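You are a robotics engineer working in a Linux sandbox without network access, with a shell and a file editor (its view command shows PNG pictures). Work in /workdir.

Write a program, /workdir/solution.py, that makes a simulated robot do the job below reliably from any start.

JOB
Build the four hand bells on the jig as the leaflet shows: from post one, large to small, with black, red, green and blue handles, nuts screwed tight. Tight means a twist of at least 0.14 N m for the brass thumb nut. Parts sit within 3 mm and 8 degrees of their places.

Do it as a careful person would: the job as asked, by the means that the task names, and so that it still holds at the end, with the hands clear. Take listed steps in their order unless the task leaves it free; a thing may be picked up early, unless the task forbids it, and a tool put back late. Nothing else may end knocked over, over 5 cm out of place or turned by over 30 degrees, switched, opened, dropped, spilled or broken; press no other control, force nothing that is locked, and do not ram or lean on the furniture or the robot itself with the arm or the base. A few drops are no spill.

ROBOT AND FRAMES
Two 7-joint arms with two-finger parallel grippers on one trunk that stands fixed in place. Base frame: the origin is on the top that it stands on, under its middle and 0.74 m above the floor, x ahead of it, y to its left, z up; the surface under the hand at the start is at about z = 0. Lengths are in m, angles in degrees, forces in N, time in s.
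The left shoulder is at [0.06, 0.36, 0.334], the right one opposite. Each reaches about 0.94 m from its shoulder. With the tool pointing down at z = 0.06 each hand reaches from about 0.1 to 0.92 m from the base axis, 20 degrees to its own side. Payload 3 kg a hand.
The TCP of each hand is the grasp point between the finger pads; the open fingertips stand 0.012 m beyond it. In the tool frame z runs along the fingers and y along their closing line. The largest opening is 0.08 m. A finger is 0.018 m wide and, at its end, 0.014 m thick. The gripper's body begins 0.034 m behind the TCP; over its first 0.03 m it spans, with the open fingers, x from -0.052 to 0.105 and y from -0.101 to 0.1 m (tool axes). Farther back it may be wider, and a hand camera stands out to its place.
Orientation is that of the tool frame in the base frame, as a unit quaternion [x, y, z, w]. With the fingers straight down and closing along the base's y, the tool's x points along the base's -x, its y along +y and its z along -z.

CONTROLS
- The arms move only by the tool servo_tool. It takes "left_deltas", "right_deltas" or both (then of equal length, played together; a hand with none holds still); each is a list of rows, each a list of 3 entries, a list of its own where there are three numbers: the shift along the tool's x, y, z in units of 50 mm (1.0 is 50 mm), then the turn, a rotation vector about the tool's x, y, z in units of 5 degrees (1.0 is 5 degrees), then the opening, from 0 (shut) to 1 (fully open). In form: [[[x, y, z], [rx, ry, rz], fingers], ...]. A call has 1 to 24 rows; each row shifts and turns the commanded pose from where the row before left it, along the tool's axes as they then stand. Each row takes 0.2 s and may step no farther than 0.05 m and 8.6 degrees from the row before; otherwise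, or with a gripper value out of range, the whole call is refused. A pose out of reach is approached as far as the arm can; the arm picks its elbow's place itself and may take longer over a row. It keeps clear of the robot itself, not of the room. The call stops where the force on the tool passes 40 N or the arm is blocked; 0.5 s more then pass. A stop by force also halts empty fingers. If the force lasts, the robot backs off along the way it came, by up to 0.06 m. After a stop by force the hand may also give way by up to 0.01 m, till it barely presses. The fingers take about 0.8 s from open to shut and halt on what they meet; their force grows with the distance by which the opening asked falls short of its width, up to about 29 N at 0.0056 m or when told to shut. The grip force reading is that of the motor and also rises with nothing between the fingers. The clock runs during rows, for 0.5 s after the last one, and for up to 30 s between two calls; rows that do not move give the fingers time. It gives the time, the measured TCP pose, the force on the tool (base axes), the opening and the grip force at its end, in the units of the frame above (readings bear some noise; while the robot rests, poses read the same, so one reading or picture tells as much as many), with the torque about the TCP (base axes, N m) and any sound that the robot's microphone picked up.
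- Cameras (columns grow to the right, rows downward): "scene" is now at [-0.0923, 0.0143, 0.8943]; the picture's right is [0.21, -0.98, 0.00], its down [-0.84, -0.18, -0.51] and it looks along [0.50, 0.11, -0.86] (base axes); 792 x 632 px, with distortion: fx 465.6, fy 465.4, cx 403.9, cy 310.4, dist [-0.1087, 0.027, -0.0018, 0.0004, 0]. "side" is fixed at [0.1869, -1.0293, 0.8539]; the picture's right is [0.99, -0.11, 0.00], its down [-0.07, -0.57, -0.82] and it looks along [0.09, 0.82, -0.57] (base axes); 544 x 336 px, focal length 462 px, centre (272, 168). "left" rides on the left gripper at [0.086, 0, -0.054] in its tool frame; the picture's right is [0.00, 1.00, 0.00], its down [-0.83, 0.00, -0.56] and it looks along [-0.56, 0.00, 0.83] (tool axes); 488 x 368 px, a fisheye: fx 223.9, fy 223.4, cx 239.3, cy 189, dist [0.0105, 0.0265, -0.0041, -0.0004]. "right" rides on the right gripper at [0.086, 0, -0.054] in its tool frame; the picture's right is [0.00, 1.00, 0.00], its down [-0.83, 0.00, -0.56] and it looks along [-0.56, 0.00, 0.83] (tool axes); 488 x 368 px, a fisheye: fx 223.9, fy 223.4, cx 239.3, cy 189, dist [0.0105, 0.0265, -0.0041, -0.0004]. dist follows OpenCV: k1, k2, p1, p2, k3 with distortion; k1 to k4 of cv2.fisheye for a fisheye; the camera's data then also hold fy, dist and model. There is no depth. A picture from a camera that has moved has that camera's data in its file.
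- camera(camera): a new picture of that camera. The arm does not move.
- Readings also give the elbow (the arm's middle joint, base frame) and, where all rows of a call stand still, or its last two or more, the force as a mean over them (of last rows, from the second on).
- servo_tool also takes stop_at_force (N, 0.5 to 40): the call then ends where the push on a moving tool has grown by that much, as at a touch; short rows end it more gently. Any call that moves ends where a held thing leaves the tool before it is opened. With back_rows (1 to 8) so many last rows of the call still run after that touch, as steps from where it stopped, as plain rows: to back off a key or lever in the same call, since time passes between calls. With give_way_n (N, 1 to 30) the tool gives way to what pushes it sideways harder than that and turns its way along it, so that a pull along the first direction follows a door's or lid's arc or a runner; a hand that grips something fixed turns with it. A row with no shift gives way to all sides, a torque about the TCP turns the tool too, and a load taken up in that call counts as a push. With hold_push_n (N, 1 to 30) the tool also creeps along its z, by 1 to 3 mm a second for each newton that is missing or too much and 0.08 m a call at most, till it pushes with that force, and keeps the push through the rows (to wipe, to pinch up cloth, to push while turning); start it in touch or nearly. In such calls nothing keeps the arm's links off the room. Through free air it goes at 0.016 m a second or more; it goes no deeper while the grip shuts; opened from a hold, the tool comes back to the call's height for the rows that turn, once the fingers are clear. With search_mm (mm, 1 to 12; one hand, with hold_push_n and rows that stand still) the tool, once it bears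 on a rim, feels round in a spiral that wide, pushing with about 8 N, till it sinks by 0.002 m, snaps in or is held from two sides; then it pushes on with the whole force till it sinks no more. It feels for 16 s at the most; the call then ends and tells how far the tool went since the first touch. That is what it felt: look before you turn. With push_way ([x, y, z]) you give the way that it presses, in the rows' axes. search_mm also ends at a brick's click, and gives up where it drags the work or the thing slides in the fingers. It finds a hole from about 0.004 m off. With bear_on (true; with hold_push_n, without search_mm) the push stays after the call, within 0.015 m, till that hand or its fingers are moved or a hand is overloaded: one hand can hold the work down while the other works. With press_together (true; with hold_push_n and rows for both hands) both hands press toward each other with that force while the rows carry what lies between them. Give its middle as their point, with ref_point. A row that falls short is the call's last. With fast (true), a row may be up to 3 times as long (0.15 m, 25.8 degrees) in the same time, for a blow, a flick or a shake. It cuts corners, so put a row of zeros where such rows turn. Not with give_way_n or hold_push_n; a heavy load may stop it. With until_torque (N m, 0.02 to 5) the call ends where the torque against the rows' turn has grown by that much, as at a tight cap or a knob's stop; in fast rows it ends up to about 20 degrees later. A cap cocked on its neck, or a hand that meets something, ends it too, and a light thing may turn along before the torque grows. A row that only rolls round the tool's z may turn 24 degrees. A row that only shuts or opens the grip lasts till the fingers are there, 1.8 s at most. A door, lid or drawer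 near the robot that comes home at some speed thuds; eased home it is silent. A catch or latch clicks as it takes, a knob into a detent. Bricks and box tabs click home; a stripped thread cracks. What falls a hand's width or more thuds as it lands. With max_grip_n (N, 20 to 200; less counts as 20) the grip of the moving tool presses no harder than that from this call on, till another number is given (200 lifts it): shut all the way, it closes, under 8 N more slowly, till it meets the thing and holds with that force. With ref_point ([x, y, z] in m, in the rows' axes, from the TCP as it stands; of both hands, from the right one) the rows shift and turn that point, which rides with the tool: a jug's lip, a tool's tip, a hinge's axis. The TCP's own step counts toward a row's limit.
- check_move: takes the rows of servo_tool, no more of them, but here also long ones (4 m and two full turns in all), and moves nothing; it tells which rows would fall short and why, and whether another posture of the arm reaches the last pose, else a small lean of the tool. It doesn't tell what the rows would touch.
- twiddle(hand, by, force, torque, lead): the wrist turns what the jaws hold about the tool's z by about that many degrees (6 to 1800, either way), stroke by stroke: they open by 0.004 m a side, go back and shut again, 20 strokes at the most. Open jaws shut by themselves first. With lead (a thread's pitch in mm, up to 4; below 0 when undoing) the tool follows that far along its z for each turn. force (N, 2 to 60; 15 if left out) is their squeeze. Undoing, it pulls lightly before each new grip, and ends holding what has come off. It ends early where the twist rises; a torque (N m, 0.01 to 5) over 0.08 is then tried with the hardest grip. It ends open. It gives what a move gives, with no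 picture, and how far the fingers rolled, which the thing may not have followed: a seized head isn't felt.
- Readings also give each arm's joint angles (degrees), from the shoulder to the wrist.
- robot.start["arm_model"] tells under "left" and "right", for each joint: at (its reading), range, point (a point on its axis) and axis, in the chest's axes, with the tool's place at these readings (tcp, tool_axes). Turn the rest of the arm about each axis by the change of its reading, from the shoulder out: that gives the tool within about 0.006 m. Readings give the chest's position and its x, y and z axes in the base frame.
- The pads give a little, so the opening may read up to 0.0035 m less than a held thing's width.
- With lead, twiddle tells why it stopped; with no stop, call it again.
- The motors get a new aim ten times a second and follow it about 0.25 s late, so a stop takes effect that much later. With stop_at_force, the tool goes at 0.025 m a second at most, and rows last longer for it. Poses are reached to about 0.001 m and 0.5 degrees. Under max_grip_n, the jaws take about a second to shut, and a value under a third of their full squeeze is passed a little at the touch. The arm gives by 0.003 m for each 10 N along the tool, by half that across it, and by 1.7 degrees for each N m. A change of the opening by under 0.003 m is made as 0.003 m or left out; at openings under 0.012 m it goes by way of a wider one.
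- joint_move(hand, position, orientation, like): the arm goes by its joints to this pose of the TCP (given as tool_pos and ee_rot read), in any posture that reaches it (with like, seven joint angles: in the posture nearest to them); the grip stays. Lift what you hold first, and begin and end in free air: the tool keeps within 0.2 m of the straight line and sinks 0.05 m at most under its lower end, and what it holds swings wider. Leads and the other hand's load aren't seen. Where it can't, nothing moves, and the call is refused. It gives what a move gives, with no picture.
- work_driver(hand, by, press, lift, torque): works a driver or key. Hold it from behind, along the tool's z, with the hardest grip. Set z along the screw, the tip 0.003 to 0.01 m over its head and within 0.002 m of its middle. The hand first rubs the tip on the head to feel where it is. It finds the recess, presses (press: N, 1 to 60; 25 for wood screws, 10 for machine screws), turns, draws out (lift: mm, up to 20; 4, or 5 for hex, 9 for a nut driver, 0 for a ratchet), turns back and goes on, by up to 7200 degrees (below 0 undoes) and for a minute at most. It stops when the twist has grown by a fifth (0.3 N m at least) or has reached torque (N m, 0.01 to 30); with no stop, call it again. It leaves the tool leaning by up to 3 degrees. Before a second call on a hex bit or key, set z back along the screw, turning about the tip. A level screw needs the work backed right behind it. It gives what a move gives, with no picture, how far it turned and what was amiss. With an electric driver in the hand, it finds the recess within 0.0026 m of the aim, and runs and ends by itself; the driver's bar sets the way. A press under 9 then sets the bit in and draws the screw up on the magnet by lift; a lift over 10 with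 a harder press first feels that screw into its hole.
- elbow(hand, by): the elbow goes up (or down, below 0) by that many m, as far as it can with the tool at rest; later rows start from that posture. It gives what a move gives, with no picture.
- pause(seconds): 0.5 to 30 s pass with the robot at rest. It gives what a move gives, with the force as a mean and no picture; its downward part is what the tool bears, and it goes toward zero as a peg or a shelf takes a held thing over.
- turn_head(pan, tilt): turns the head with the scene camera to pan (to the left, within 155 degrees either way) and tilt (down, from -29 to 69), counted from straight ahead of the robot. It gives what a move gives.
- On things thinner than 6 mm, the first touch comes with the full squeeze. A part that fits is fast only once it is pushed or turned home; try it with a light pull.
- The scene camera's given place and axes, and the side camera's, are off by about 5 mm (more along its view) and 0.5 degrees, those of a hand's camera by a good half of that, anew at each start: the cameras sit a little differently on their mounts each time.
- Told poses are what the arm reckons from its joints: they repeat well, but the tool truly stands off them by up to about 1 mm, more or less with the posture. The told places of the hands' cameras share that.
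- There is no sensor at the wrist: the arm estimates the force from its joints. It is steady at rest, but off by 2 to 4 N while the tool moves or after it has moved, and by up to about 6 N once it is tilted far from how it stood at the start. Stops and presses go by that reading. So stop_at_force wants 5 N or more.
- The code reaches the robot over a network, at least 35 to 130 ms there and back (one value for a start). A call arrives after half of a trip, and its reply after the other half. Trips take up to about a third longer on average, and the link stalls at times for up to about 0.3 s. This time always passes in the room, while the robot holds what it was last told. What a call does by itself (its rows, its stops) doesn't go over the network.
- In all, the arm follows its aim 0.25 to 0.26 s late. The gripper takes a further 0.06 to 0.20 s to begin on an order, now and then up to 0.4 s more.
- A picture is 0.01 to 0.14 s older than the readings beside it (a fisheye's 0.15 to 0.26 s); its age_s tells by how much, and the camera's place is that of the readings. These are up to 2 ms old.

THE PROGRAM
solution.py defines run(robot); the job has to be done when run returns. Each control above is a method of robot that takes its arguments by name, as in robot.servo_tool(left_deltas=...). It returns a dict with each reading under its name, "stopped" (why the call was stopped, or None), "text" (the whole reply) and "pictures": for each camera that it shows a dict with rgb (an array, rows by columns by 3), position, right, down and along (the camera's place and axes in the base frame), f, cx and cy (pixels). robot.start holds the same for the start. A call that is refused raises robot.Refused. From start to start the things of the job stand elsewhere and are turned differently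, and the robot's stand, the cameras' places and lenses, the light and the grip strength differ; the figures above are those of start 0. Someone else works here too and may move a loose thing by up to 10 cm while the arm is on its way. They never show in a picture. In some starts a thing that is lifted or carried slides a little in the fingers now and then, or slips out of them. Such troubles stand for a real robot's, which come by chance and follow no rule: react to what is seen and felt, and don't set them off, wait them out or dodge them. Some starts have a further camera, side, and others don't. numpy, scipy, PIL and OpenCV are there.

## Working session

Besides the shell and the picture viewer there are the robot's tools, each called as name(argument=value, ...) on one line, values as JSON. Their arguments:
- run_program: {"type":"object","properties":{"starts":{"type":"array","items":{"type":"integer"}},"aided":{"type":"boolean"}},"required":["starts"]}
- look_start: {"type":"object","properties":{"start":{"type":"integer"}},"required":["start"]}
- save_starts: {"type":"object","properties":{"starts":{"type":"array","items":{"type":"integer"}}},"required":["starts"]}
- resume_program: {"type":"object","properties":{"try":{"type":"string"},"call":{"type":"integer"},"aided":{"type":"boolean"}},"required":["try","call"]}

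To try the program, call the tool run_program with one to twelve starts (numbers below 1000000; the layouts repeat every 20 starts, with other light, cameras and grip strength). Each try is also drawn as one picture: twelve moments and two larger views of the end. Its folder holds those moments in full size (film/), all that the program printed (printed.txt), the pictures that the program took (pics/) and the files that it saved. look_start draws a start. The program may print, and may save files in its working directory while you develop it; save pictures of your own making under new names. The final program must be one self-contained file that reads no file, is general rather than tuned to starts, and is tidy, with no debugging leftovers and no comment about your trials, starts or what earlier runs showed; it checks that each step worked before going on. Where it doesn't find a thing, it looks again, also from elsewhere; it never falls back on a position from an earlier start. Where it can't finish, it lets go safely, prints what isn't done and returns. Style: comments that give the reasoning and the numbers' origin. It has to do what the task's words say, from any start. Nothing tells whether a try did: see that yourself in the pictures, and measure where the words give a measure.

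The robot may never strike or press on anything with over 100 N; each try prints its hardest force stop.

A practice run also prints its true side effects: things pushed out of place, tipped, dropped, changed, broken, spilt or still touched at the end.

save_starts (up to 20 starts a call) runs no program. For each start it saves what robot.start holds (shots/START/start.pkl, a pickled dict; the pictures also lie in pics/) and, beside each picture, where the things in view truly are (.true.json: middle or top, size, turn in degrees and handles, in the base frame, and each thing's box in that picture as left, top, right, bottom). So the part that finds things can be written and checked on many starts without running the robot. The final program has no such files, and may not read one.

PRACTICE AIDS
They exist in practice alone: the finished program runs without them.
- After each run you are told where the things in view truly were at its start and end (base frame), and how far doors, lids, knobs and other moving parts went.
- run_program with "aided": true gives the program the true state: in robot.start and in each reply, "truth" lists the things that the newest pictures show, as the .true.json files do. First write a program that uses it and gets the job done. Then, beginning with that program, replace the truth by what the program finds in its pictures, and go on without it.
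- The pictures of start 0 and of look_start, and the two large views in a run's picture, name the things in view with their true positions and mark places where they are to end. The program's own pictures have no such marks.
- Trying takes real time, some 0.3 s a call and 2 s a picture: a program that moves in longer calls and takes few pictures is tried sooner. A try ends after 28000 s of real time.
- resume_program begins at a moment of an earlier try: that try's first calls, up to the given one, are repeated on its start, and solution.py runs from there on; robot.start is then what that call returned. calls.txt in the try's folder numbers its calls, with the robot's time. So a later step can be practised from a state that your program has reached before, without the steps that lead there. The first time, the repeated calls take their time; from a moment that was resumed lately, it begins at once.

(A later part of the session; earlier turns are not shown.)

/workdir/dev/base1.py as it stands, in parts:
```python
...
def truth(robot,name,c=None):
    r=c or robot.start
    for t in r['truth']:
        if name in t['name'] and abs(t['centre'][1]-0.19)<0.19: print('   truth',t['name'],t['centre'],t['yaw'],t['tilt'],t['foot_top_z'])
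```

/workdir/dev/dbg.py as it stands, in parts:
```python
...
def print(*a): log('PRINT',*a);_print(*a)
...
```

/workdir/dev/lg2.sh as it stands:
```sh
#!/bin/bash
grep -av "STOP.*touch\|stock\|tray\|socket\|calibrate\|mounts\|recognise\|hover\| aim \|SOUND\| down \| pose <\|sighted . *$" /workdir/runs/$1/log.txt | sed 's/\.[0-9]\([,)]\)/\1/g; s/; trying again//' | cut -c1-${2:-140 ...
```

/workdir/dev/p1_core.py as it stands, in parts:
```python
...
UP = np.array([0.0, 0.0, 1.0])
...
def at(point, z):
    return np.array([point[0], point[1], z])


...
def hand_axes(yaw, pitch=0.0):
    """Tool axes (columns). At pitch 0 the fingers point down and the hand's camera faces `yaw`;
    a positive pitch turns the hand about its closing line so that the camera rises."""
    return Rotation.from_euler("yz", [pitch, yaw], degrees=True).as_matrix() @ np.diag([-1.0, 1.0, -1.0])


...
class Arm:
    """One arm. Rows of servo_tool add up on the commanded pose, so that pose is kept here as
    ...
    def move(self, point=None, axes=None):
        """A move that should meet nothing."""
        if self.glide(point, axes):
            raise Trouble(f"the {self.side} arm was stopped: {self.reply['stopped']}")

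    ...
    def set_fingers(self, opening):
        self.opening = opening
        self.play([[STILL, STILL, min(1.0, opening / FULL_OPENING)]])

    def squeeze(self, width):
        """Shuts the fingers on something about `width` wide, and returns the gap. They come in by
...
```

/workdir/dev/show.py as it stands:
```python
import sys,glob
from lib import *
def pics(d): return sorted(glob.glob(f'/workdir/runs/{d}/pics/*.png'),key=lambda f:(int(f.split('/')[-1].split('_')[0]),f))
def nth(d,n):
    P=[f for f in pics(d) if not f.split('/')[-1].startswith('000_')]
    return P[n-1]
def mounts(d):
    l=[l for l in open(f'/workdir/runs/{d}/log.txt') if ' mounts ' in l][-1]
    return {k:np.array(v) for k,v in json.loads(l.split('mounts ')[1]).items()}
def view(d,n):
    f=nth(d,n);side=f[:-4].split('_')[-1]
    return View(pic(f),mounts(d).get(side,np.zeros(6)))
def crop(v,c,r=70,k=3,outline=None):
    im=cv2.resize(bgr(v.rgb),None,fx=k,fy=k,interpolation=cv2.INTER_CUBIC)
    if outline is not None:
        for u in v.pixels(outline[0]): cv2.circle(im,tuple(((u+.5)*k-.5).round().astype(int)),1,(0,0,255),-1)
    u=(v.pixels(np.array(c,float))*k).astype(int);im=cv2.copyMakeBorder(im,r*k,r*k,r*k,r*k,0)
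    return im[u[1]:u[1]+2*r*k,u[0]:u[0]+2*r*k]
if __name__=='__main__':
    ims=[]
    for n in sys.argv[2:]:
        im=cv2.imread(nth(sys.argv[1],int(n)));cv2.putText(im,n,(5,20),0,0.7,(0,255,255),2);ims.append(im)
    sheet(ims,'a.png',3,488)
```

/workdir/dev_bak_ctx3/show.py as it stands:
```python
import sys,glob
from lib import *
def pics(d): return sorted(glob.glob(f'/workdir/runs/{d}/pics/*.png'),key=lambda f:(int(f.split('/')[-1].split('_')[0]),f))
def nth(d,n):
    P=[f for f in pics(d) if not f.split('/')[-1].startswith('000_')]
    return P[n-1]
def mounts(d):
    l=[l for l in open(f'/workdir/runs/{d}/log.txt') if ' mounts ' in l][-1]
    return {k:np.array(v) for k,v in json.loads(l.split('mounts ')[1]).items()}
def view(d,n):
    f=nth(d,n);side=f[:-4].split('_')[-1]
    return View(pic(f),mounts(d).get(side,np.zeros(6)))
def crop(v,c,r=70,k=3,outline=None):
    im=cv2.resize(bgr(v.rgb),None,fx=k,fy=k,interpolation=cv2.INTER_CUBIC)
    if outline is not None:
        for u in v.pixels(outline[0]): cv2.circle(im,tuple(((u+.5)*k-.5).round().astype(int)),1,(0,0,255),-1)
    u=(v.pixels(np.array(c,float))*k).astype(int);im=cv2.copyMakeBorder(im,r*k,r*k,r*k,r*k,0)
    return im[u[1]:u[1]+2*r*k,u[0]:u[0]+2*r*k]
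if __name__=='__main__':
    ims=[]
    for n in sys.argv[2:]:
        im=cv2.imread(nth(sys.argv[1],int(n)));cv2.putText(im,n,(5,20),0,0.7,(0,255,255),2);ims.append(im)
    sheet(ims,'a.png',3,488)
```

View /workdir/runs/042_start40/film.png

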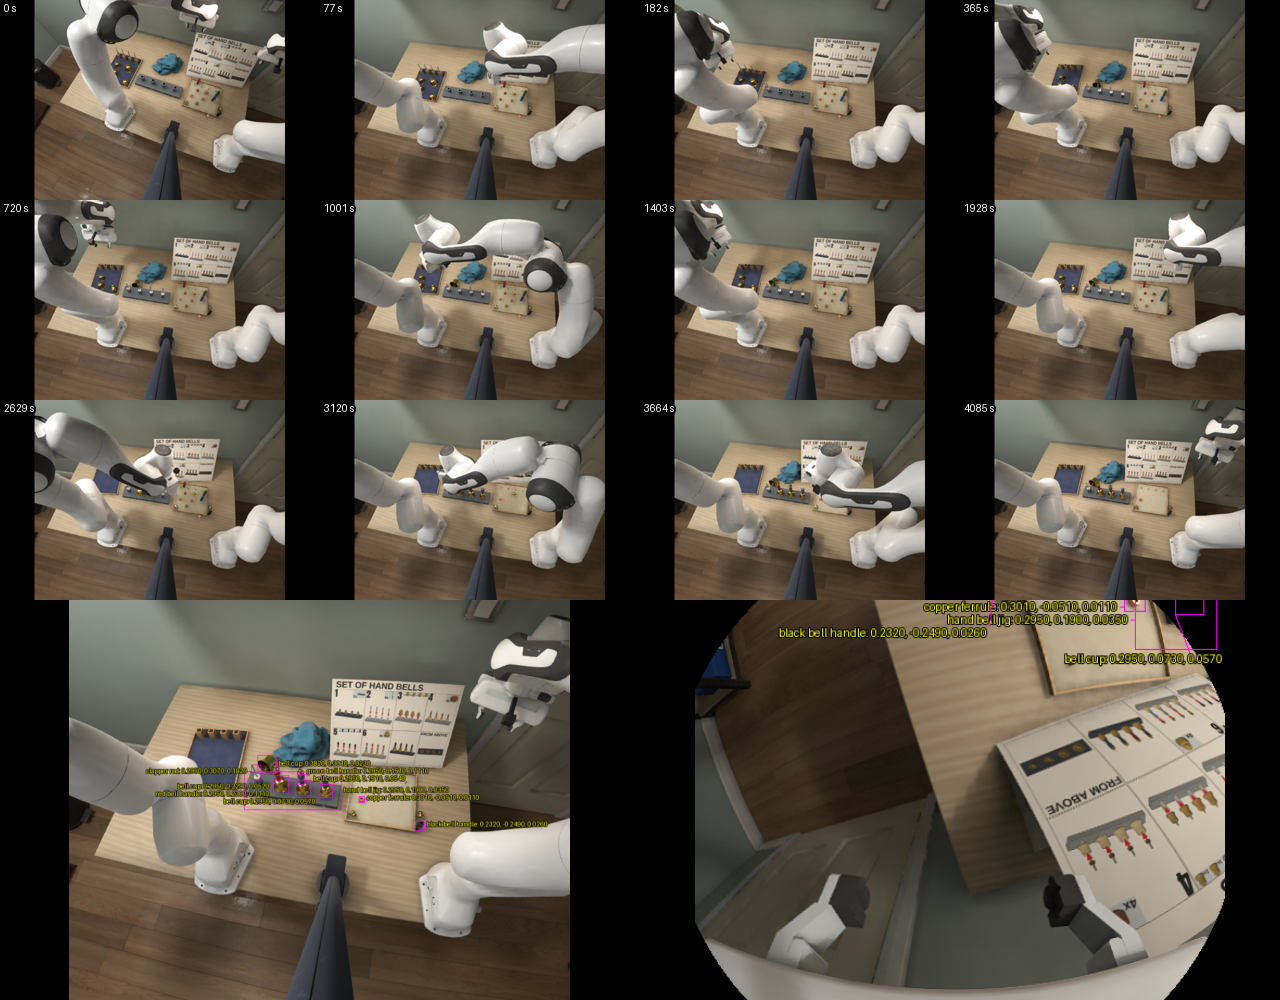

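```bash
cd /workdir/dev; grep -av "STOP.*touch" /workdir/runs/042_start40/log.txt | awk '{c=substr($1,2)+0; if ((c>=189 && c<=210) || (c>1095 && c<1200)) print}' | cut -c1-220; sed -n 190,200p /workdir/runs/042_start40/calls.txt; python - <<'E'
import json
for l in open('/workdir/runs/042_start40/truth.jsonl'):
    n,t=json.loads(l)
    if 32<=n<=38:
        print(n,[(x.get('middle'),x.get('size')) for x in t if 'cup' in x['name']][:1])
E
python show.py 042_start40 34 35 48
```

```text
c189 p33 tray 0.6216
c189 p33 stock (332.5,494.5,0.0) 0.0000 small cup@(348.6,542.4,6.0) largest cup@(349.1,446.4,6.0) large cup@(278.9,525.8,6.0) smallest cup@(233.5,420.5,6.0)
c189 p33 sighted 0 largest cup@(349.1,446.4,6.0)
c189 p33 chosen largest cup@(349.1,446.4,6.0) <l (349.1,446.4,41.0) y90 p30 o12 m87>
c192 p33 hover <l (349.1,446.4,41.0) y90 p30 o12 m87>
c193 p34 recognise largest cup@(349.1,446.4,6.0) largest cup@(349.6,446.5,6.0) 0.6740 0.8967
c197 p34 gap largest cup@(349.6,446.5,6.0) 0.0000 <l (349.6,446.5,41.0) y90 p30 o12 m87>
c198 p34 PRINT Setback: the fingers closed to 0.0 mm on the largest cup
c206 p36 tray 0.6737
c206 p36 stock (376.5,515.5,0.0) 5.6000 large cup@(305.9,532.9,6.0) small cup@(371.9,553.0,6.0) smallest cup@(312.9,434.7,27.1)ax-162/98
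c206 p36 sighted 0
c206 p36 sighted 1
c1097 p181 aim 2 (295.4,150.3,147.0) (-1.5,0.8,0.0) 0.3546
c1101 p181 peck 0 0 0 (0.8,-0.3,-9.3) 0.0348
c1102 p181 down (-0.9,0.4,-0.5)
c1106 p182 recognise small cup@(295.4,150.3,34.0) small cup@(293.7,150.8,34.0) 0.5148 0.7441
c1115 p184 tray 0.6267
c1115 p184 stock (378.0,515.5,0.0) 5.8000 smallest cup@(312.9,436.2,27.1)ax-162/98 largest cup@(361.8,312.0,28.5)ax-22/103
c1115 p184 sighted 0 smallest cup@(312.9,436.2,27.1)ax-162/98
c1131 p186 STOP joint_move stopped (right hand): the force on the tool passed its limit at 59 N (
c1131 p186 PRINT Setback: the right arm was stopped: stopped (right hand): the force on the tool passed its limit at 59 N (the readings are from after the stop); the commanded pose is now the measured one
c1145 p188 tray 0.6268
c1145 p188 stock (377.5,515.5,0.0) 5.8000 smallest cup@(313.4,435.3,27.1)ax-162/98 largest cup@(361.3,312.0,28.5)ax-22/103
c1145 p188 sighted 0 smallest cup@(313.4,435.3,27.1)ax-162/98
c1161 p190 REFUSED joint_move (291.8,443.6,270.0) it found no way there; nothing moved
c1172 p190 REFUSED joint_move (291.8,443.6,270.0) it found no way there; nothing moved
c1172 p190 closely 2 smallest cup@(313.4,435.3,27.1)ax-162/98 smallest cup@(312.6,437.7,27.1)ax-164/98 0.4161
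c1172 p190 chosen smallest cup@(312.6,437.7,27.1)ax-164/98 <r (296.7,431.2,29.2) y106 p-20 o18 m-39>
c1178 p190 gap smallest cup@(312.6,437.7,27.1)ax-164/98 0.0161 <r (296.7,431.2,29.2) y106 p-20 o18 m-39>
c1179 p190 PRINT Setback: the fingers closed to 16.1 mm on the smallest cup
c1194 p192 tray 0.6234
c1194 p192 stock (377.5,515.5,0.0) 5.6000 smallest cup@(338.9,447.7,27.1)ax-162/98 largest cup@(361.3,312.0,28.5)ax-22/103
c1194 p192 sighted 0 smallest cup@(338.9,447.7,27.1)ax-162/98
190 344.0 s servo_tool
191 345.6 s joint_move
192 347.2 s servo_tool
193 347.7 s camera
194 348.6 s servo_tool
195 349.4 s servo_tool
196 352.8 s servo_tool
197 354.6 s servo_tool
198 356.0 s servo_tool
199 358.0 s servo_tool
200 360.1 s joint_move
32 [(None, [0.058, 0.06, 0.049])]
33 [(None, [0.058, 0.06, 0.049])]
34 [(None, [0.058, 0.06, 0.049])]
35 [(None, [0.058, 0.06, 0.049])]
36 [(None, [0.058, 0.06, 0.049])]
37 [(None, [0.058, 0.06, 0.049])]
38 [(None, [0.058, 0.06, 0.049])]
```

View /workdir/dev/a.png

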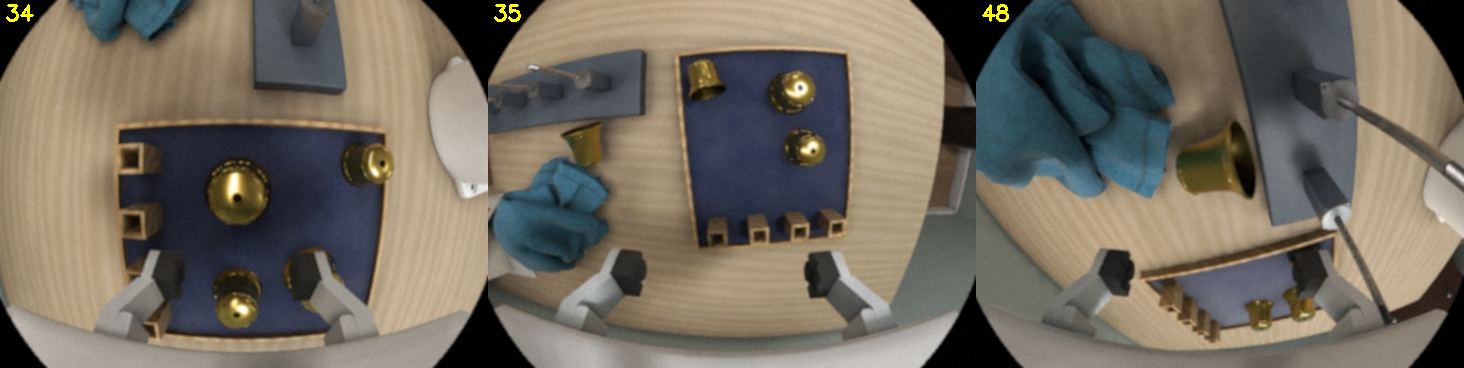

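```bash
cd /workdir/dev; cat > ../solution.py <<'E'
import time
def show(r,tag):
    print(tag,r['left_tool_pos'],r['left_finger_gap'],r['left_ft_force'],r['left_grasp_force'],r.get('stopped'))
    for x in r.get('truth',[]):
        if 'cup' in x['name'] or 'tray' in x['name']: print('   ',{k:v for k,v in x.items() if k not in ('box',)})
def run(robot):
    show(robot.start,'start')
    time.sleep(0.4)
    show(robot.camera(camera='left'),'cam')
    g=robot.start['left_finger_gap']
    for i in range(1,6):
        r=robot.servo_tool(left_deltas=[[[0,0,0],[0,0,0],(g-0.004*i)/0.08]])
        print(r['left_finger_gap'],r['left_ft_force'],r['left_grasp_force'],r.get('stopped'))
    time.sleep(0.4)
    show(robot.camera(camera='left'),'cam')
E
```

```text
(no output)
```

resume_program(try="042_start40", call=196, aided=true)

```text
start 40: the program crashed; ended at 353 s after 1 calls; force stops 0; side effects: none; picture: runs/043_start40/film.png
truly, at the start (base frame, m): hand bell jig middle [0.295, 0.19, 0.035], turned -90.0 degrees; clapper rod middle [0.43, 0.57, 0.078], turned -90.0 degrees; bell cup middle [0.35, 0.447, 0.031], turned 90.0 degrees; copper ferrule middle [0.301, -0.051, 0.011], turned -50.0 degrees; black bell handle middle [0.232, -0.25, 0.026], turned 118.0 degrees; clapper rod middle [0.43, 0.52, 0.078], turned -90.0 degrees; bell cup middle [0.28, 0.526, 0.029], turned 17.0 degrees; copper ferrule middle [0.355, -0.078, 0.011], turned -146.0 degrees; red bell handle middle [0.41, -0.063, 0.032], turned -92.0 degrees; clapper rod middle [0.43, 0.47, 0.078], turned -90.0 degrees; bell cup middle [0.35, 0.543, 0.027], turned 90.0 degrees; copper ferrule middle [0.305, -0.131, 0.011], turned -7.0 degrees; green bell handle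 middle [0.369, -0.211, 0.032], turned 7.0 degrees; clapper rod middle [0.43, 0.42, 0.078], turned -90.0 degrees; bell cup middle [0.235, 0.421, 0.025], turned 58.0 degrees; copper ferrule middle [0.204, -0.189, 0.005], turned -171.0 degrees
truly, at the end (base frame, m): hand bell jig middle [0.295, 0.19, 0.035], turned -90.0 degrees; clapper rod middle [0.295, 0.073, 0.102], turned -90.0 degrees; bell cup middle [0.35, 0.447, 0.031], turned 90.0 degrees; copper ferrule middle [0.301, -0.051, 0.011], turned -50.0 degrees; black bell handle middle [0.232, -0.25, 0.026], turned 118.0 degrees; clapper rod middle [0.295, 0.151, 0.102], turned -180.0 degrees; bell cup middle [0.28, 0.526, 0.029], turned 17.0 degrees; copper ferrule middle [0.355, -0.078, 0.011], turned -146.0 degrees; red bell handle middle [0.41, -0.063, 0.032], turned -92.0 degrees; clapper rod middle [0.294, 0.23, 0.102], turned 0.0 degrees; bell cup middle [0.35, 0.543, 0.027], turned 90.0 degrees; copper ferrule middle [0.305, -0.131, 0.011], turned -7.0 degrees; green bell handle middle [0.369, -0.211, 0.032], turned 7.0 degrees; clapper rod middle [0.295, 0.307, 0.102], turned 0.0 degrees; bell cup middle [0.235, 0.421, 0.025], turned 58.0 degrees; copper ferrule middle [0.204, -0.189, 0.005], turned -171.0 degrees
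start [0.3499, 0.4467, 0.0409] 0.0515 [2.3, -0.8, -0.9] 0.1 None
    {'name': 'bell cup', 'centre': [0.35, 0.447, 0.031], 'size': [0.058, 0.06, 0.049], 'yaw': 90.0, 'tilt': 0, 'foot_top_z': [0.006, 0.055]}
    {'name': 'bell cup', 'centre': [0.28, 0.526, 0.029], 'size': [0.052, 0.055, 0.045], 'yaw': 17.0, 'tilt': 0, 'foot_top_z': [0.006, 0.051]}
    {'name': 'bell cup', 'centre': [0.35, 0.543, 0.027], 'size': [0.047, 0.05, 0.041], 'yaw': 90.0, 'tilt': 0, 'foot_top_z': [0.006, 0.047]}
    {'name': 'bell cup', 'centre': [0.235, 0.421, 0.025], 'size': [0.042, 0.044, 0.037], 'yaw': 58.0, 'tilt': 0, 'foot_top_z': [0.006, 0.043]}
Traceback (most recent call last):
  File "solution.py", line 9, in run
    show(robot.camera(camera='left'),'cam')
    ~~~~^^^^^^^^^^^^^^^^^^^^^^^^^^^^^^^^^^^
  File "solution.py", line 3, in show
    print(tag,r['left_tool_pos'],r['left_finger_gap'],r['left_ft_force'],r['left_grasp_force'],r.get('stopped'))
              ~^^^^^^^^^^^^^^^^^
KeyError: 'left_tool_pos'
```

```bash
cd /workdir/dev; cat > ../solution.py <<'E'
import time
def show(r,tag):
    for x in r.get('truth',[]):
        if 'cup' in x['name']: print('   ',x['centre'],x['tilt'],end='')
    print()
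def run(robot):
    time.sleep(0.4)
    show(robot.camera(camera='left'),'cam')
    for o in (0.0476,0.0436,0.0396,0.0366,0.033,0):
        r=robot.servo_tool(left_deltas=[[[0,0,0],[0,0,0],o/0.08]])
        print(o,r['left_finger_gap'],r['left_ft_force'],r['left_grasp_force'],r.get('stopped'),r['t'])
        time.sleep(0.4)
        show(robot.camera(camera='left'),'cam')
E
cat /workdir/runs/042_start40/calls.txt | sed -n 197p; ls /workdir/runs/042_start40
```

```text
197 354.6 s servo_tool
calls.txt
film
film.png
log.txt
pics
printed.txt
solution.py
truth.jsonl
```

resume_program(try="042_start40", call=196, aided=true)

```text
start 40: the program ran to its end; ended at 364 s after 13 calls; force stops 0; side effects: none; picture: runs/044_start40/film.png
truly, at the start (base frame, m): hand bell jig middle [0.295, 0.19, 0.035], turned -90.0 degrees; clapper rod middle [0.43, 0.57, 0.078], turned -90.0 degrees; bell cup middle [0.35, 0.447, 0.031], turned 90.0 degrees; copper ferrule middle [0.301, -0.051, 0.011], turned -50.0 degrees; black bell handle middle [0.232, -0.25, 0.026], turned 118.0 degrees; clapper rod middle [0.43, 0.52, 0.078], turned -90.0 degrees; bell cup middle [0.28, 0.526, 0.029], turned 17.0 degrees; copper ferrule middle [0.355, -0.078, 0.011], turned -146.0 degrees; red bell handle middle [0.41, -0.063, 0.032], turned -92.0 degrees; clapper rod middle [0.43, 0.47, 0.078], turned -90.0 degrees; bell cup middle [0.35, 0.543, 0.027], turned 90.0 degrees; copper ferrule middle [0.305, -0.131, 0.011], turned -7.0 degrees; green bell handle middle [0.369, -0.211, 0.032], turned 7.0 degrees; clapper rod middle [0.43, 0.42, 0.078], turned -90.0 degrees; bell cup middle [0.235, 0.421, 0.025], turned 58.0 degrees; copper ferrule middle [0.204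, -0.189, 0.005], turned -171.0 degrees
truly, at the end (base frame, m): hand bell jig middle [0.295, 0.19, 0.035], turned -90.0 degrees; clapper rod middle [0.295, 0.073, 0.102], turned -90.0 degrees; bell cup middle [0.467, 0.354, 0.023], turned -108.0 degrees; copper ferrule middle [0.301, -0.051, 0.011], turned -50.0 degrees; black bell handle middle [0.232, -0.25, 0.026], turned 118.0 degrees; clapper rod middle [0.295, 0.151, 0.102], turned -180.0 degrees; bell cup middle [0.279, 0.526, 0.029], turned 17.0 degrees; copper ferrule middle [0.355, -0.078, 0.011], turned -146.0 degrees; red bell handle middle [0.41, -0.063, 0.032], turned -92.0 degrees; clapper rod middle [0.294, 0.23, 0.102], turned 0.0 degrees; bell cup middle [0.349, 0.543, 0.027], turned 90.0 degrees; copper ferrule middle [0.305, -0.131, 0.011], turned -7.0 degrees; green bell handle middle [0.369, -0.211, 0.032], turned 7.0 degrees; clapper rod middle [0.295, 0.307, 0.102], turned 0.0 degrees; bell cup middle [0.234, 0.421, 0.025], turned 58.0 degrees; copper ferrule middle [0.204, -0.189, 0.005], turned -171.0 degrees
    [0.35, 0.447, 0.031] 0    [0.28, 0.526, 0.029] 0    [0.35, 0.543, 0.027] 0    [0.235, 0.421, 0.025] 0
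0.0476 0.0476 [2.2, -0.6, -0.9] 0.1 None 354.6
    [0.35, 0.447, 0.031] 0    [0.28, 0.526, 0.029] 0    [0.35, 0.543, 0.027] 0    [0.235, 0.421, 0.025] 0
0.0436 0.0434 [2.3, -0.8, -0.9] 0.1 None 356.5
    [0.35, 0.447, 0.031] 0    [0.28, 0.526, 0.029] 0    [0.35, 0.543, 0.027] 0    [0.235, 0.421, 0.025] 0
0.0396 0.04 [1.5, 0.5, 0.2] 0.1 stopped in row 1 (left hand): the held thing left the tool; the commanded pose is now the measured one 358.2
    [0.466, 0.347, 0.024] 105    [0.279, 0.526, 0.029] 0    [0.349, 0.543, 0.027] 0    [0.234, 0.421, 0.025] 0
0.0366 0.0369 [1.4, 0.4, 0.2] 0.1 None 360.1
    [0.467, 0.354, 0.023] 103    [0.279, 0.526, 0.029] 0    [0.349, 0.543, 0.027] 0    [0.234, 0.421, 0.025] 0
0.033 0.033 [1.5, 0.4, 0.1] 0.0 None 361.9
    [0.467, 0.354, 0.023] 103    [0.279, 0.526, 0.029] 0    [0.349, 0.543, 0.027] 0    [0.234, 0.421, 0.025] 0
0 0.0 [1.5, 0.4, 0.2] 25.6 None 363.6
    [0.467, 0.354, 0.023] 103    [0.279, 0.526, 0.029] 0    [0.349, 0.543, 0.027] 0    [0.234, 0.421, 0.025] 0
```

```bash
cd /workdir/dev; grep -ah " gap .*cup" /workdir/runs/0[234]*/log.txt | grep -av "ax" | sed 's/.*) \(0\.[0-9]*\) <.* p\(-*[0-9]*\) .*/\2 \1/' | awk '{n[$1]++; if ($2<0.02) b[$1]++} END{for(k in n) print "pitch",k,n[k],b[k]+0}'; grep -a " gap .* 0.00[0-3]" /workdir/runs/0*/log.txt | cut -c14-150; cat > shot.py <<'E'
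def run(robot):
    import sys
    rng=np.random.default_rng(SEED)
    arm=Arm(robot,'left');base=np.array([0.3499,0.4467,0.006]);w=0.0396
    for i in range(N):
        yaw=90+rng.uniform(*YAW);pitch=rng.uniform(*PITCH);h=rng.uniform(*H)
        off=rng.normal(0,0.0004,3)
        arm.opening=w+0.012
        arm.move(base+h*UP+off,hand_axes(yaw,pitch))
        gap=arm.squeeze(w)
        print(f"{i}: y{yaw:.0f} p{pitch:.0f} h{h*1e3:.1f} g{gap*1e3:.1f}",arm.reply['stopped'] or '',end='; ')
        if gap<0.03: break
        base=at(arm.reached,0.006)*[1,0,1]+base*[0,1,0]
        arm.set_fingers(w+0.012)
E
echo "SEED,N,YAW,PITCH,H=1,25,(-8,8),(29,31),(0.0345,0.0355)" > par.py; cat p1_core.py par.py shot.py > ../solution.py
```

```text
pitch -15 17 0
pitch 0 17 0
pitch 15 29 1
pitch 30 48 1
pitch 45 22 0
/027_start0/log.txt:c245 p39 gap rod@(427.6,471.9,46.0) 0.0000 <l (427.6,471.9,105.0) y0 p30 o12 m105>
/027_start0/log.txt:c264 p42 gap rod@(428.2,472.0,46.0) 0.0000 <l (428.2,472.0,105.0) y45 p30 o12 m105>
/028_start0/log.txt:c227 p37 gap rod@(415.1,302.8,6.3)ax164/77 0.0034 <r (372.8,314.6,16.2) y179 p0 o17 m90>
/028_start0/log.txt:c288 p45 gap rod@(417.0,314.9,8.9)ax179/79 0.0034 <r (353.2,315.9,21.2) y179 p-12 o12 m51>
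/028_start0/log.txt:c364 p53 gap rod@(416.7,319.0,5.6)ax-179/77 0.0034 <r (372.9,318.6,16.0) y-179 p0 o12 m27>
/028_start0/log.txt:c441 p61 gap rod@(417.7,316.4,7.8)ax-178/77 0.0034 <r (354.4,313.8,22.1) y-178 p-12 o12 m-3>
/028_start0/log.txt:c519 p69 gap rod@(416.9,317.3,8.1)ax-178/80 0.0034 <r (372.7,315.6,16.2) y-178 p0 o12 m-26>
/028_start0/log.txt:c826 p112 gap rod@(235.1,-255.5,32.0)ax122/27 0.0000 <l (219.8,-230.6,90.0) y137 p-22 o14 m273>
/028_start0/log.txt:c905 p124 gap rod@(235.1,-255.5,32.0)ax122/27 0.0000 <l (219.8,-230.6,90.0) y137 p-22 o14 m213>
/028_start0/log.txt:c984 p136 gap rod@(235.7,-254.5,32.0)ax127/27 0.0000 <l (218.1,-231.0,90.0) y142 p-22 o14 m156>
/028_start0/log.txt:c1222 p178 gap rod@(416.3,319.4,8.8)ax-178/79 0.0034 <l (352.5,317.1,21.3) y-178 p-12 o12 m-88>
/028_start0/log.txt:c1263 p184 gap rod@(321.5,629.5,12.1)ax62/96 0.0038 <l (345.5,674.7,16.5) y62 p35 o12 m301>
/028_start0/log.txt:c1734 p254 gap rod@(234.3,-255.2,32.3)ax124/28 0.0000 <l (217.5,-229.9,89.8) y139 p-22 o14 m93>
/032_start13/log.txt:c1021 p145 gap nut@(236.9,-331.7,16.4)ax78/90 0.0000 <l (238.3,-325.9,29.5) y243 p0 o14 m-29>
/032_start7/log.txt:c1117 p161 gap nut@(242.2,-211.4,16.3)ax141/90 0.0011 <l (237.9,-207.9,29.5) y321 p0 o12 m-24>
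/034_start34/log.txt:c398 p64 gap ferrule@(303.5,-129.3,6.0) 0.0000 <r (303.5,-129.3,21.4) y0 p15 o12 m111>
/042_start40/log.txt:c197 p34 gap largest cup@(349.6,446.5,6.0) 0.0000 <l (349.6,446.5,41.0) y90 p30 o12 m87>
```

resume_program(try="042_start40", call=196, aided=true)

```text
start 40: the program ran to its end; ended at 447 s after 75 calls; force stops 0; side effects: none; picture: runs/045_start40/film.png
truly, at the start (base frame, m): hand bell jig middle [0.295, 0.19, 0.035], turned -90.0 degrees; clapper rod middle [0.43, 0.57, 0.078], turned -90.0 degrees; bell cup middle [0.35, 0.447, 0.031], turned 90.0 degrees; copper ferrule middle [0.301, -0.051, 0.011], turned -50.0 degrees; black bell handle middle [0.232, -0.25, 0.026], turned 118.0 degrees; clapper rod middle [0.43, 0.52, 0.078], turned -90.0 degrees; bell cup middle [0.28, 0.526, 0.029], turned 17.0 degrees; copper ferrule middle [0.355, -0.078, 0.011], turned -146.0 degrees; red bell handle middle [0.41, -0.063, 0.032], turned -92.0 degrees; clapper rod middle [0.43, 0.47, 0.078], turned -90.0 degrees; bell cup middle [0.35, 0.543, 0.027], turned 90.0 degrees; copper ferrule middle [0.305, -0.131, 0.011], turned -7.0 degrees; green bell handle middle [0.369, -0.211, 0.032], turned 7.0 degrees; clapper rod middle [0.43, 0.42, 0.078], turned -90.0 degrees; bell cup middle [0.235, 0.421, 0.025], turned 58.0 degrees; copper ferrule middle [0.204, -0.189, 0.005], turned -171.0 degrees
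truly, at the end (base frame, m): hand bell jig middle [0.295, 0.19, 0.035], turned -90.0 degrees; clapper rod middle [0.295, 0.073, 0.102], turned -90.0 degrees; bell cup middle [0.342, 0.45, 0.031], turned 71.0 degrees; copper ferrule middle [0.301, -0.051, 0.011], turned -50.0 degrees; black bell handle middle [0.232, -0.25, 0.026], turned 118.0 degrees; clapper rod middle [0.295, 0.151, 0.102], turned -180.0 degrees; bell cup middle [0.28, 0.526, 0.029], turned 17.0 degrees; copper ferrule middle [0.355, -0.078, 0.011], turned -146.0 degrees; red bell handle middle [0.41, -0.063, 0.032], turned -92.0 degrees; clapper rod middle [0.294, 0.23, 0.102], turned 0.0 degrees; bell cup middle [0.35, 0.543, 0.027], turned 90.0 degrees; copper ferrule middle [0.305, -0.131, 0.011], turned -7.0 degrees; green bell handle middle [0.369, -0.211, 0.032], turned 7.0 degrees; clapper rod middle [0.295, 0.307, 0.102], turned 0.0 degrees; bell cup middle [0.235, 0.421, 0.025], turned 58.0 degrees; copper ferrule middle [0.204, -0.189, 0.005], turned -171.0 degrees
0: y90 p31 h34.6 g41.3 ; 1: y95 p30 h35.0 g39.5 ; 2: y87 p31 h34.8 g39.5 ; 3: y85 p30 h35.3 g39.5 ; 4: y97 p30 h35.0 g39.5 ; 5: y84 p30 h35.3 g39.8 ; 6: y90 p30 h34.6 g39.5 ; 7: y86 p31 h35.0 g39.5 ; 8: y95 p30 h35.3 g39.5 ; 9: y83 p31 h35.4 g39.8 ; 10: y82 p30 h35.2 g39.8 ; 11: y92 p31 h35.5 g39.3 ; 12: y89 p30 h34.5 g39.5 ; 13: y96 p30 h34.7 g39.8 ; 14: y83 p31 h34.7 g39.8 ; 15: y85 p30 h34.5 g39.8 ; 16: y92 p30 h35.2 g39.5 ; 17: y92 p31 h34.8 g39.8 ; 18: y86 p30 h34.6 g39.5 ; 19: y84 p30 h34.9 g39.5 ; 20: y95 p30 h34.9 g39.8 ; 21: y85 p30 h34.8 g39.5 ; 22: y94 p31 h35.3 g39.8 ; 23: y90 p29 h35.0 g39.5 ; 24: y95 p30 h35.3 g39.8 ;
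```

```bash
cd /workdir/dev; grep -a " jig \|pose None\|PRINT" /workdir/runs/042_start56/log.txt | cut -c1-150; grep -a " pose <" /workdir/runs/042_start56/log.txt | grep -a "(1[0-9][0-9]\.[0-9],[12][0-9][0-9]" | cut -c1-100;  ./lg2.sh 042_start56 150 | tail -42; echo; ./lg2.sh 042_start40 150 | tail -42
```

```text
c60 p11 jig (215.5,102.5,0.0) 129.6000
c591 p95 PRINT Setback: the right arm was stopped: stopped in row 3 (right hand): the held thing left the tool; the commanded pose is now the measured
c629 p101 PRINT Setback: the hand finds no room over post 4
c629 p101 PRINT Setback: the hand finds no room over post 4
c629 p101 PRINT Setback: the hand finds no room over post 4
c1065 p154 PRINT Setback: no hand can turn the nut on post 4
c1066 p154 PRINT Setback: no hand can turn the nut on post 4
c1066 p154 PRINT Setback: no hand can turn the nut on post 4
c1066 p154 PRINT Setback: no hand can turn the nut on post 4
c1072 p154 PRINT Not done: the nut of bell 4 is not tight
c143 p24 pose <l (190.6,132.6,128.6) y669 p15 o12 m74>
c173 p29 pose <l (141.8,192.6,129.6) y715 p45 o12 m58>
c262 p44 pose <l (188.0,132.7,120.0) y120 p-15 o12 m71>
c302 p49 pose <r (138.9,192.7,120.0) y165 p-15 o12 m103>
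c399 p64 pose <r (187.9,133.6,120.0) y75 p0 o12 m117>
c430 p69 pose <r (138.5,192.8,120.0) y165 p-15 o12 m103>
c550 p90 pose <l (187.7,133.3,124.6) y90 p-15 o12 m88>
c659 p104 pose <r (138.5,192.8,125.1) y165 p-25 o12 m110>
c936 p136 pose <r (187.5,132.9,156.6) y45 p15 o12 m120>
c1046 p152 pose <r (139.0,192.6,156.8) y345 p15 o12 m103>
c849 p126 peck 0 0 0 (-0,0,0) 0.0197
c852 p126 peck 1.4000 0 0 (0,1,-5) 0.0197
c863 p128 twiddle 1 900.0000 (239,73,149) [0.01, 0, 0.13] 0.0328
c864 p128 twiddle 1 1800.0000 (238,72,148) [0, 0.24, 0.08] 0.0319
c865 p128 STOP twiddle the twist at the wrist rose to the torque asked for
c865 p128 twiddle 1 2158.0000 (238,73,147) [0.17, 0.29, 0.03] 0.0322
c875 p130 sighted 0 nut@(257,-210,16)ax-98/90 nut@(416,-277,16)ax-110/90
c896 p133 closely 3 nut@(257,-210,16)ax-98/90 nut@(255,-208,16)ax-98/90 0.5170
c896 p133 chosen nut@(255,-208,16)ax-98/90 <l (254,-215,22) y82 p-22 o7 m213>
c904 p133 gap nut@(255,-208,16)ax-98/90 0.0200 <l (254,-215,22) y82 p-22 o7 m213>
c905 p133 set_down <l (318,-203,21) y40 p45 o12 m404> nut@(316,-205,12)ax-140/23
c927 p135 sighted 0 nut@(319,-207,6) nut@(416,-277,16)ax-110/90
c927 p135 chosen nut@(319,-207,6) <r (319,-207,21) y30 p15 o12 m110>
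c935 p136 gap nut@(319,-205,6) 0.0197 <r (319,-205,21) y30 p15 o12 m110>
c944 p137 peck 0 0 0 (0,1,-5) 0.0197
c955 p139 twiddle 2 900.0000 (189,133,150) [0.05, 0.29, 0.11] 0.0319
c956 p139 twiddle 2 1800.0000 (190,133,149) [0.21, 0.35, 0.06] 0.0319
c957 p139 STOP twiddle the twist at the wrist rose to the torque asked for
c957 p139 twiddle 2 2139.0000 (190,133,149) [0.02, 0.27, 0.17] 0.0322
c967 p141 sighted 0 nut@(416,-277,16)ax-112/90
c979 p144 closely 3 nut@(416,-277,16)ax-112/90 nut@(415,-275,16)ax-110/90 0.5276
c979 p144 chosen nut@(415,-275,16)ax-110/90 <r (411,-286,19) y-5 p0 o18 m31>
c986 p144 gap nut@(415,-275,16)ax-110/90 0.0255 <r (411,-286,19) y-5 p0 o18 m31>
c987 p144 set_down <r (341,-165,19) y140 p0 o12 m149> nut@(331,-171,16)ax35/90
c1000 p146 sighted 0 nut@(333,-175,16)ax40/90
c1012 p149 closely 3 nut@(333,-175,16)ax40/90 nut@(333,-174,16)ax42/90 0.5385
c1012 p149 chosen nut@(333,-174,16)ax42/90 <r (339,-169,22) y222 p-22 o12 m249>
c1020 p149 gap nut@(333,-174,16)ax42/90 0.0200 <r (339,-169,22) y222 p-22 o12 m249>
c1021 p149 set_down <r (337,-186,21) y120 p45 o12 m358> nut@(339,-189,12)ax-60/23
c1021 p149 REFUSED joint_move (337,-186,270) it found no way there; nothing moved
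c1037 p151 sighted 0 nut@(341,-190,6)
c1037 p151 chosen nut@(341,-190,6) <r (341,-190,21) y0 p15 o12 m111>
c1045 p152 gap nut@(341,-189,6) 0.0194 <r (341,-189,21) y0 p15 o12 m111>
c1054 p153 peck 0 0 0 (-0,-0,0) 0.0194
c1058 p153 peck 1.4000 0 0 (1,-0,0) 0.0194
c1061 p153 peck -1.4000 0 0 (-0,0,-5) 0.0194
c1065 p154 PRINT Setback: no hand can turn the nut on post 4
c1066 p154 PRINT Setback: no hand can turn the nut on post 4
c1066 p154 PRINT Setback: no hand can turn the nut on post 4
c1066 p154 PRINT Setback: no hand can turn the nut on post 4
c1072 p154 PRINT Not done: the nut of bell 4 is not tight
c1072 p154 cpu 254.2465

c1542 p244 twiddle 1 1800.0000 (294,229,150) [0.02, -0.06, -0.04] 0.0317
c1543 p244 STOP twiddle the twist at the wrist rose to the torque asked for
c1543 p244 twiddle 1 2194.0000 (295,229,149) [-0.12, 0.06, 0.08] 0.0317
c1554 p246 sighted 0 nut@(359,-130,16)ax-90/90 nut@(247,-22,16)ax-130/90 nut@(269,-258,10)ax0/90
c1566 p249 closely 3 nut@(359,-130,16)ax-90/90 nut@(358,-129,16)ax-92/90 0.5963
c1566 p249 chosen nut@(358,-129,16)ax-92/90 <r (358,-137,22) y88 p-22 o12 m207>
c1573 p249 gap nut@(358,-129,16)ax-92/90 0.0203 <r (358,-137,22) y88 p-22 o12 m207>
c1574 p249 set_down <r (341,-115,21) y80 p45 o12 m385> nut@(340,-118,12)ax-100/23
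c1588 p251 sighted 0 nut@(342,-117,6) nut@(247,-22,16)ax-130/90 nut@(269,-258,10)ax0/90
c1588 p251 chosen nut@(342,-117,6) <r (342,-117,19) y0 p0 o12 m117>
c1596 p252 gap nut@(342,-117,6) 0.0200 <r (342,-117,19) y0 p0 o12 m117>
c1605 p253 peck 0 0 0 (0,0,-5) 0.0200
c1616 p255 twiddle 2 900.0000 (294,151,150) [0.02, -0.12, -0.12] 0.0317
c1617 p255 twiddle 2 1800.0000 (294,152,149) [-0.03, 0.01, -0.06] 0.0317
c1618 p255 STOP twiddle the twist at the wrist rose to the torque asked for
c1618 p255 twiddle 2 2172.0000 (294,152,149) [0, -0.25, -0.04] 0.0317
c1628 p257 sighted 0 nut@(247,-22,16)ax-130/90 nut@(269,-258,10)ax0/90
c1640 p260 closely 3 nut@(247,-22,16)ax-130/90 nut@(247,-23,16)ax-134/90 0.5508
c1640 p260 chosen nut@(247,-23,16)ax-134/90 None
c1661 p263 closely 3 nut@(269,-258,10)ax0/90 nut@(269,-258,10)ax2/90 0.4911
c1661 p263 chosen nut@(269,-258,10)ax2/90 <l (282,-258,13) y272 p0 o16 m73>
c1684 p265 sighted 0 nut@(247,-22,16)ax-130/90 nut@(269,-258,10)ax0/90
c1696 p268 closely 3 nut@(247,-22,16)ax-130/90 nut@(247,-22,16)ax-130/90 0.5531
c1696 p268 chosen nut@(247,-22,16)ax-130/90 None
c1717 p271 closely 3 nut@(269,-258,10)ax0/90 nut@(269,-258,10)ax0/90 0.4990
c1717 p271 chosen nut@(269,-258,10)ax0/90 <l (282,-258,13) y270 p0 o16 m13>
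c1740 p273 sighted 0 nut@(247,-22,16)ax-130/90 nut@(269,-259,10)ax3/90
c1752 p276 closely 3 nut@(247,-22,16)ax-130/90 nut@(246,-22,16)ax-130/90 0.5528
c1752 p276 chosen nut@(246,-22,16)ax-130/90 None
c1773 p279 closely 3 nut@(269,-259,10)ax3/90 nut@(269,-258,10)ax1/90 0.4776
c1773 p279 chosen nut@(269,-258,10)ax1/90 <l (282,-258,13) y271 p0 o16 m-167>
c1796 p281 sighted 0 nut@(247,-22,16)ax-132/90 nut@(269,-258,10)ax0/90
c1808 p284 closely 3 nut@(247,-22,16)ax-132/90 nut@(246,-22,16)ax-130/90 0.5614
c1808 p284 chosen nut@(246,-22,16)ax-130/90 None
c1829 p287 closely 3 nut@(269,-258,10)ax0/90 nut@(269,-258,10)ax-0/90 0.4817
c1829 p287 chosen nut@(269,-258,10)ax-0/90 <l (282,-258,13) y270 p0 o16 m-467>
c1852 p289 sighted 0 nut@(247,-23,16)ax-130/90 nut@(269,-258,10)ax0/90
c1864 p292 closely 3 nut@(247,-23,16)ax-130/90 nut@(246,-22,16)ax-130/90 0.5528
c1864 p292 chosen nut@(246,-22,16)ax-130/90 None
c1885 p295 closely 3 nut@(269,-258,10)ax0/90 nut@(269,-258,10)ax0/90 0.4757
c1885 p295 chosen nut@(269,-258,10)ax0/90 <l (281,-258,13) y270 p0 o16 m-887>
c1901 p295 cpu 684.7052
```

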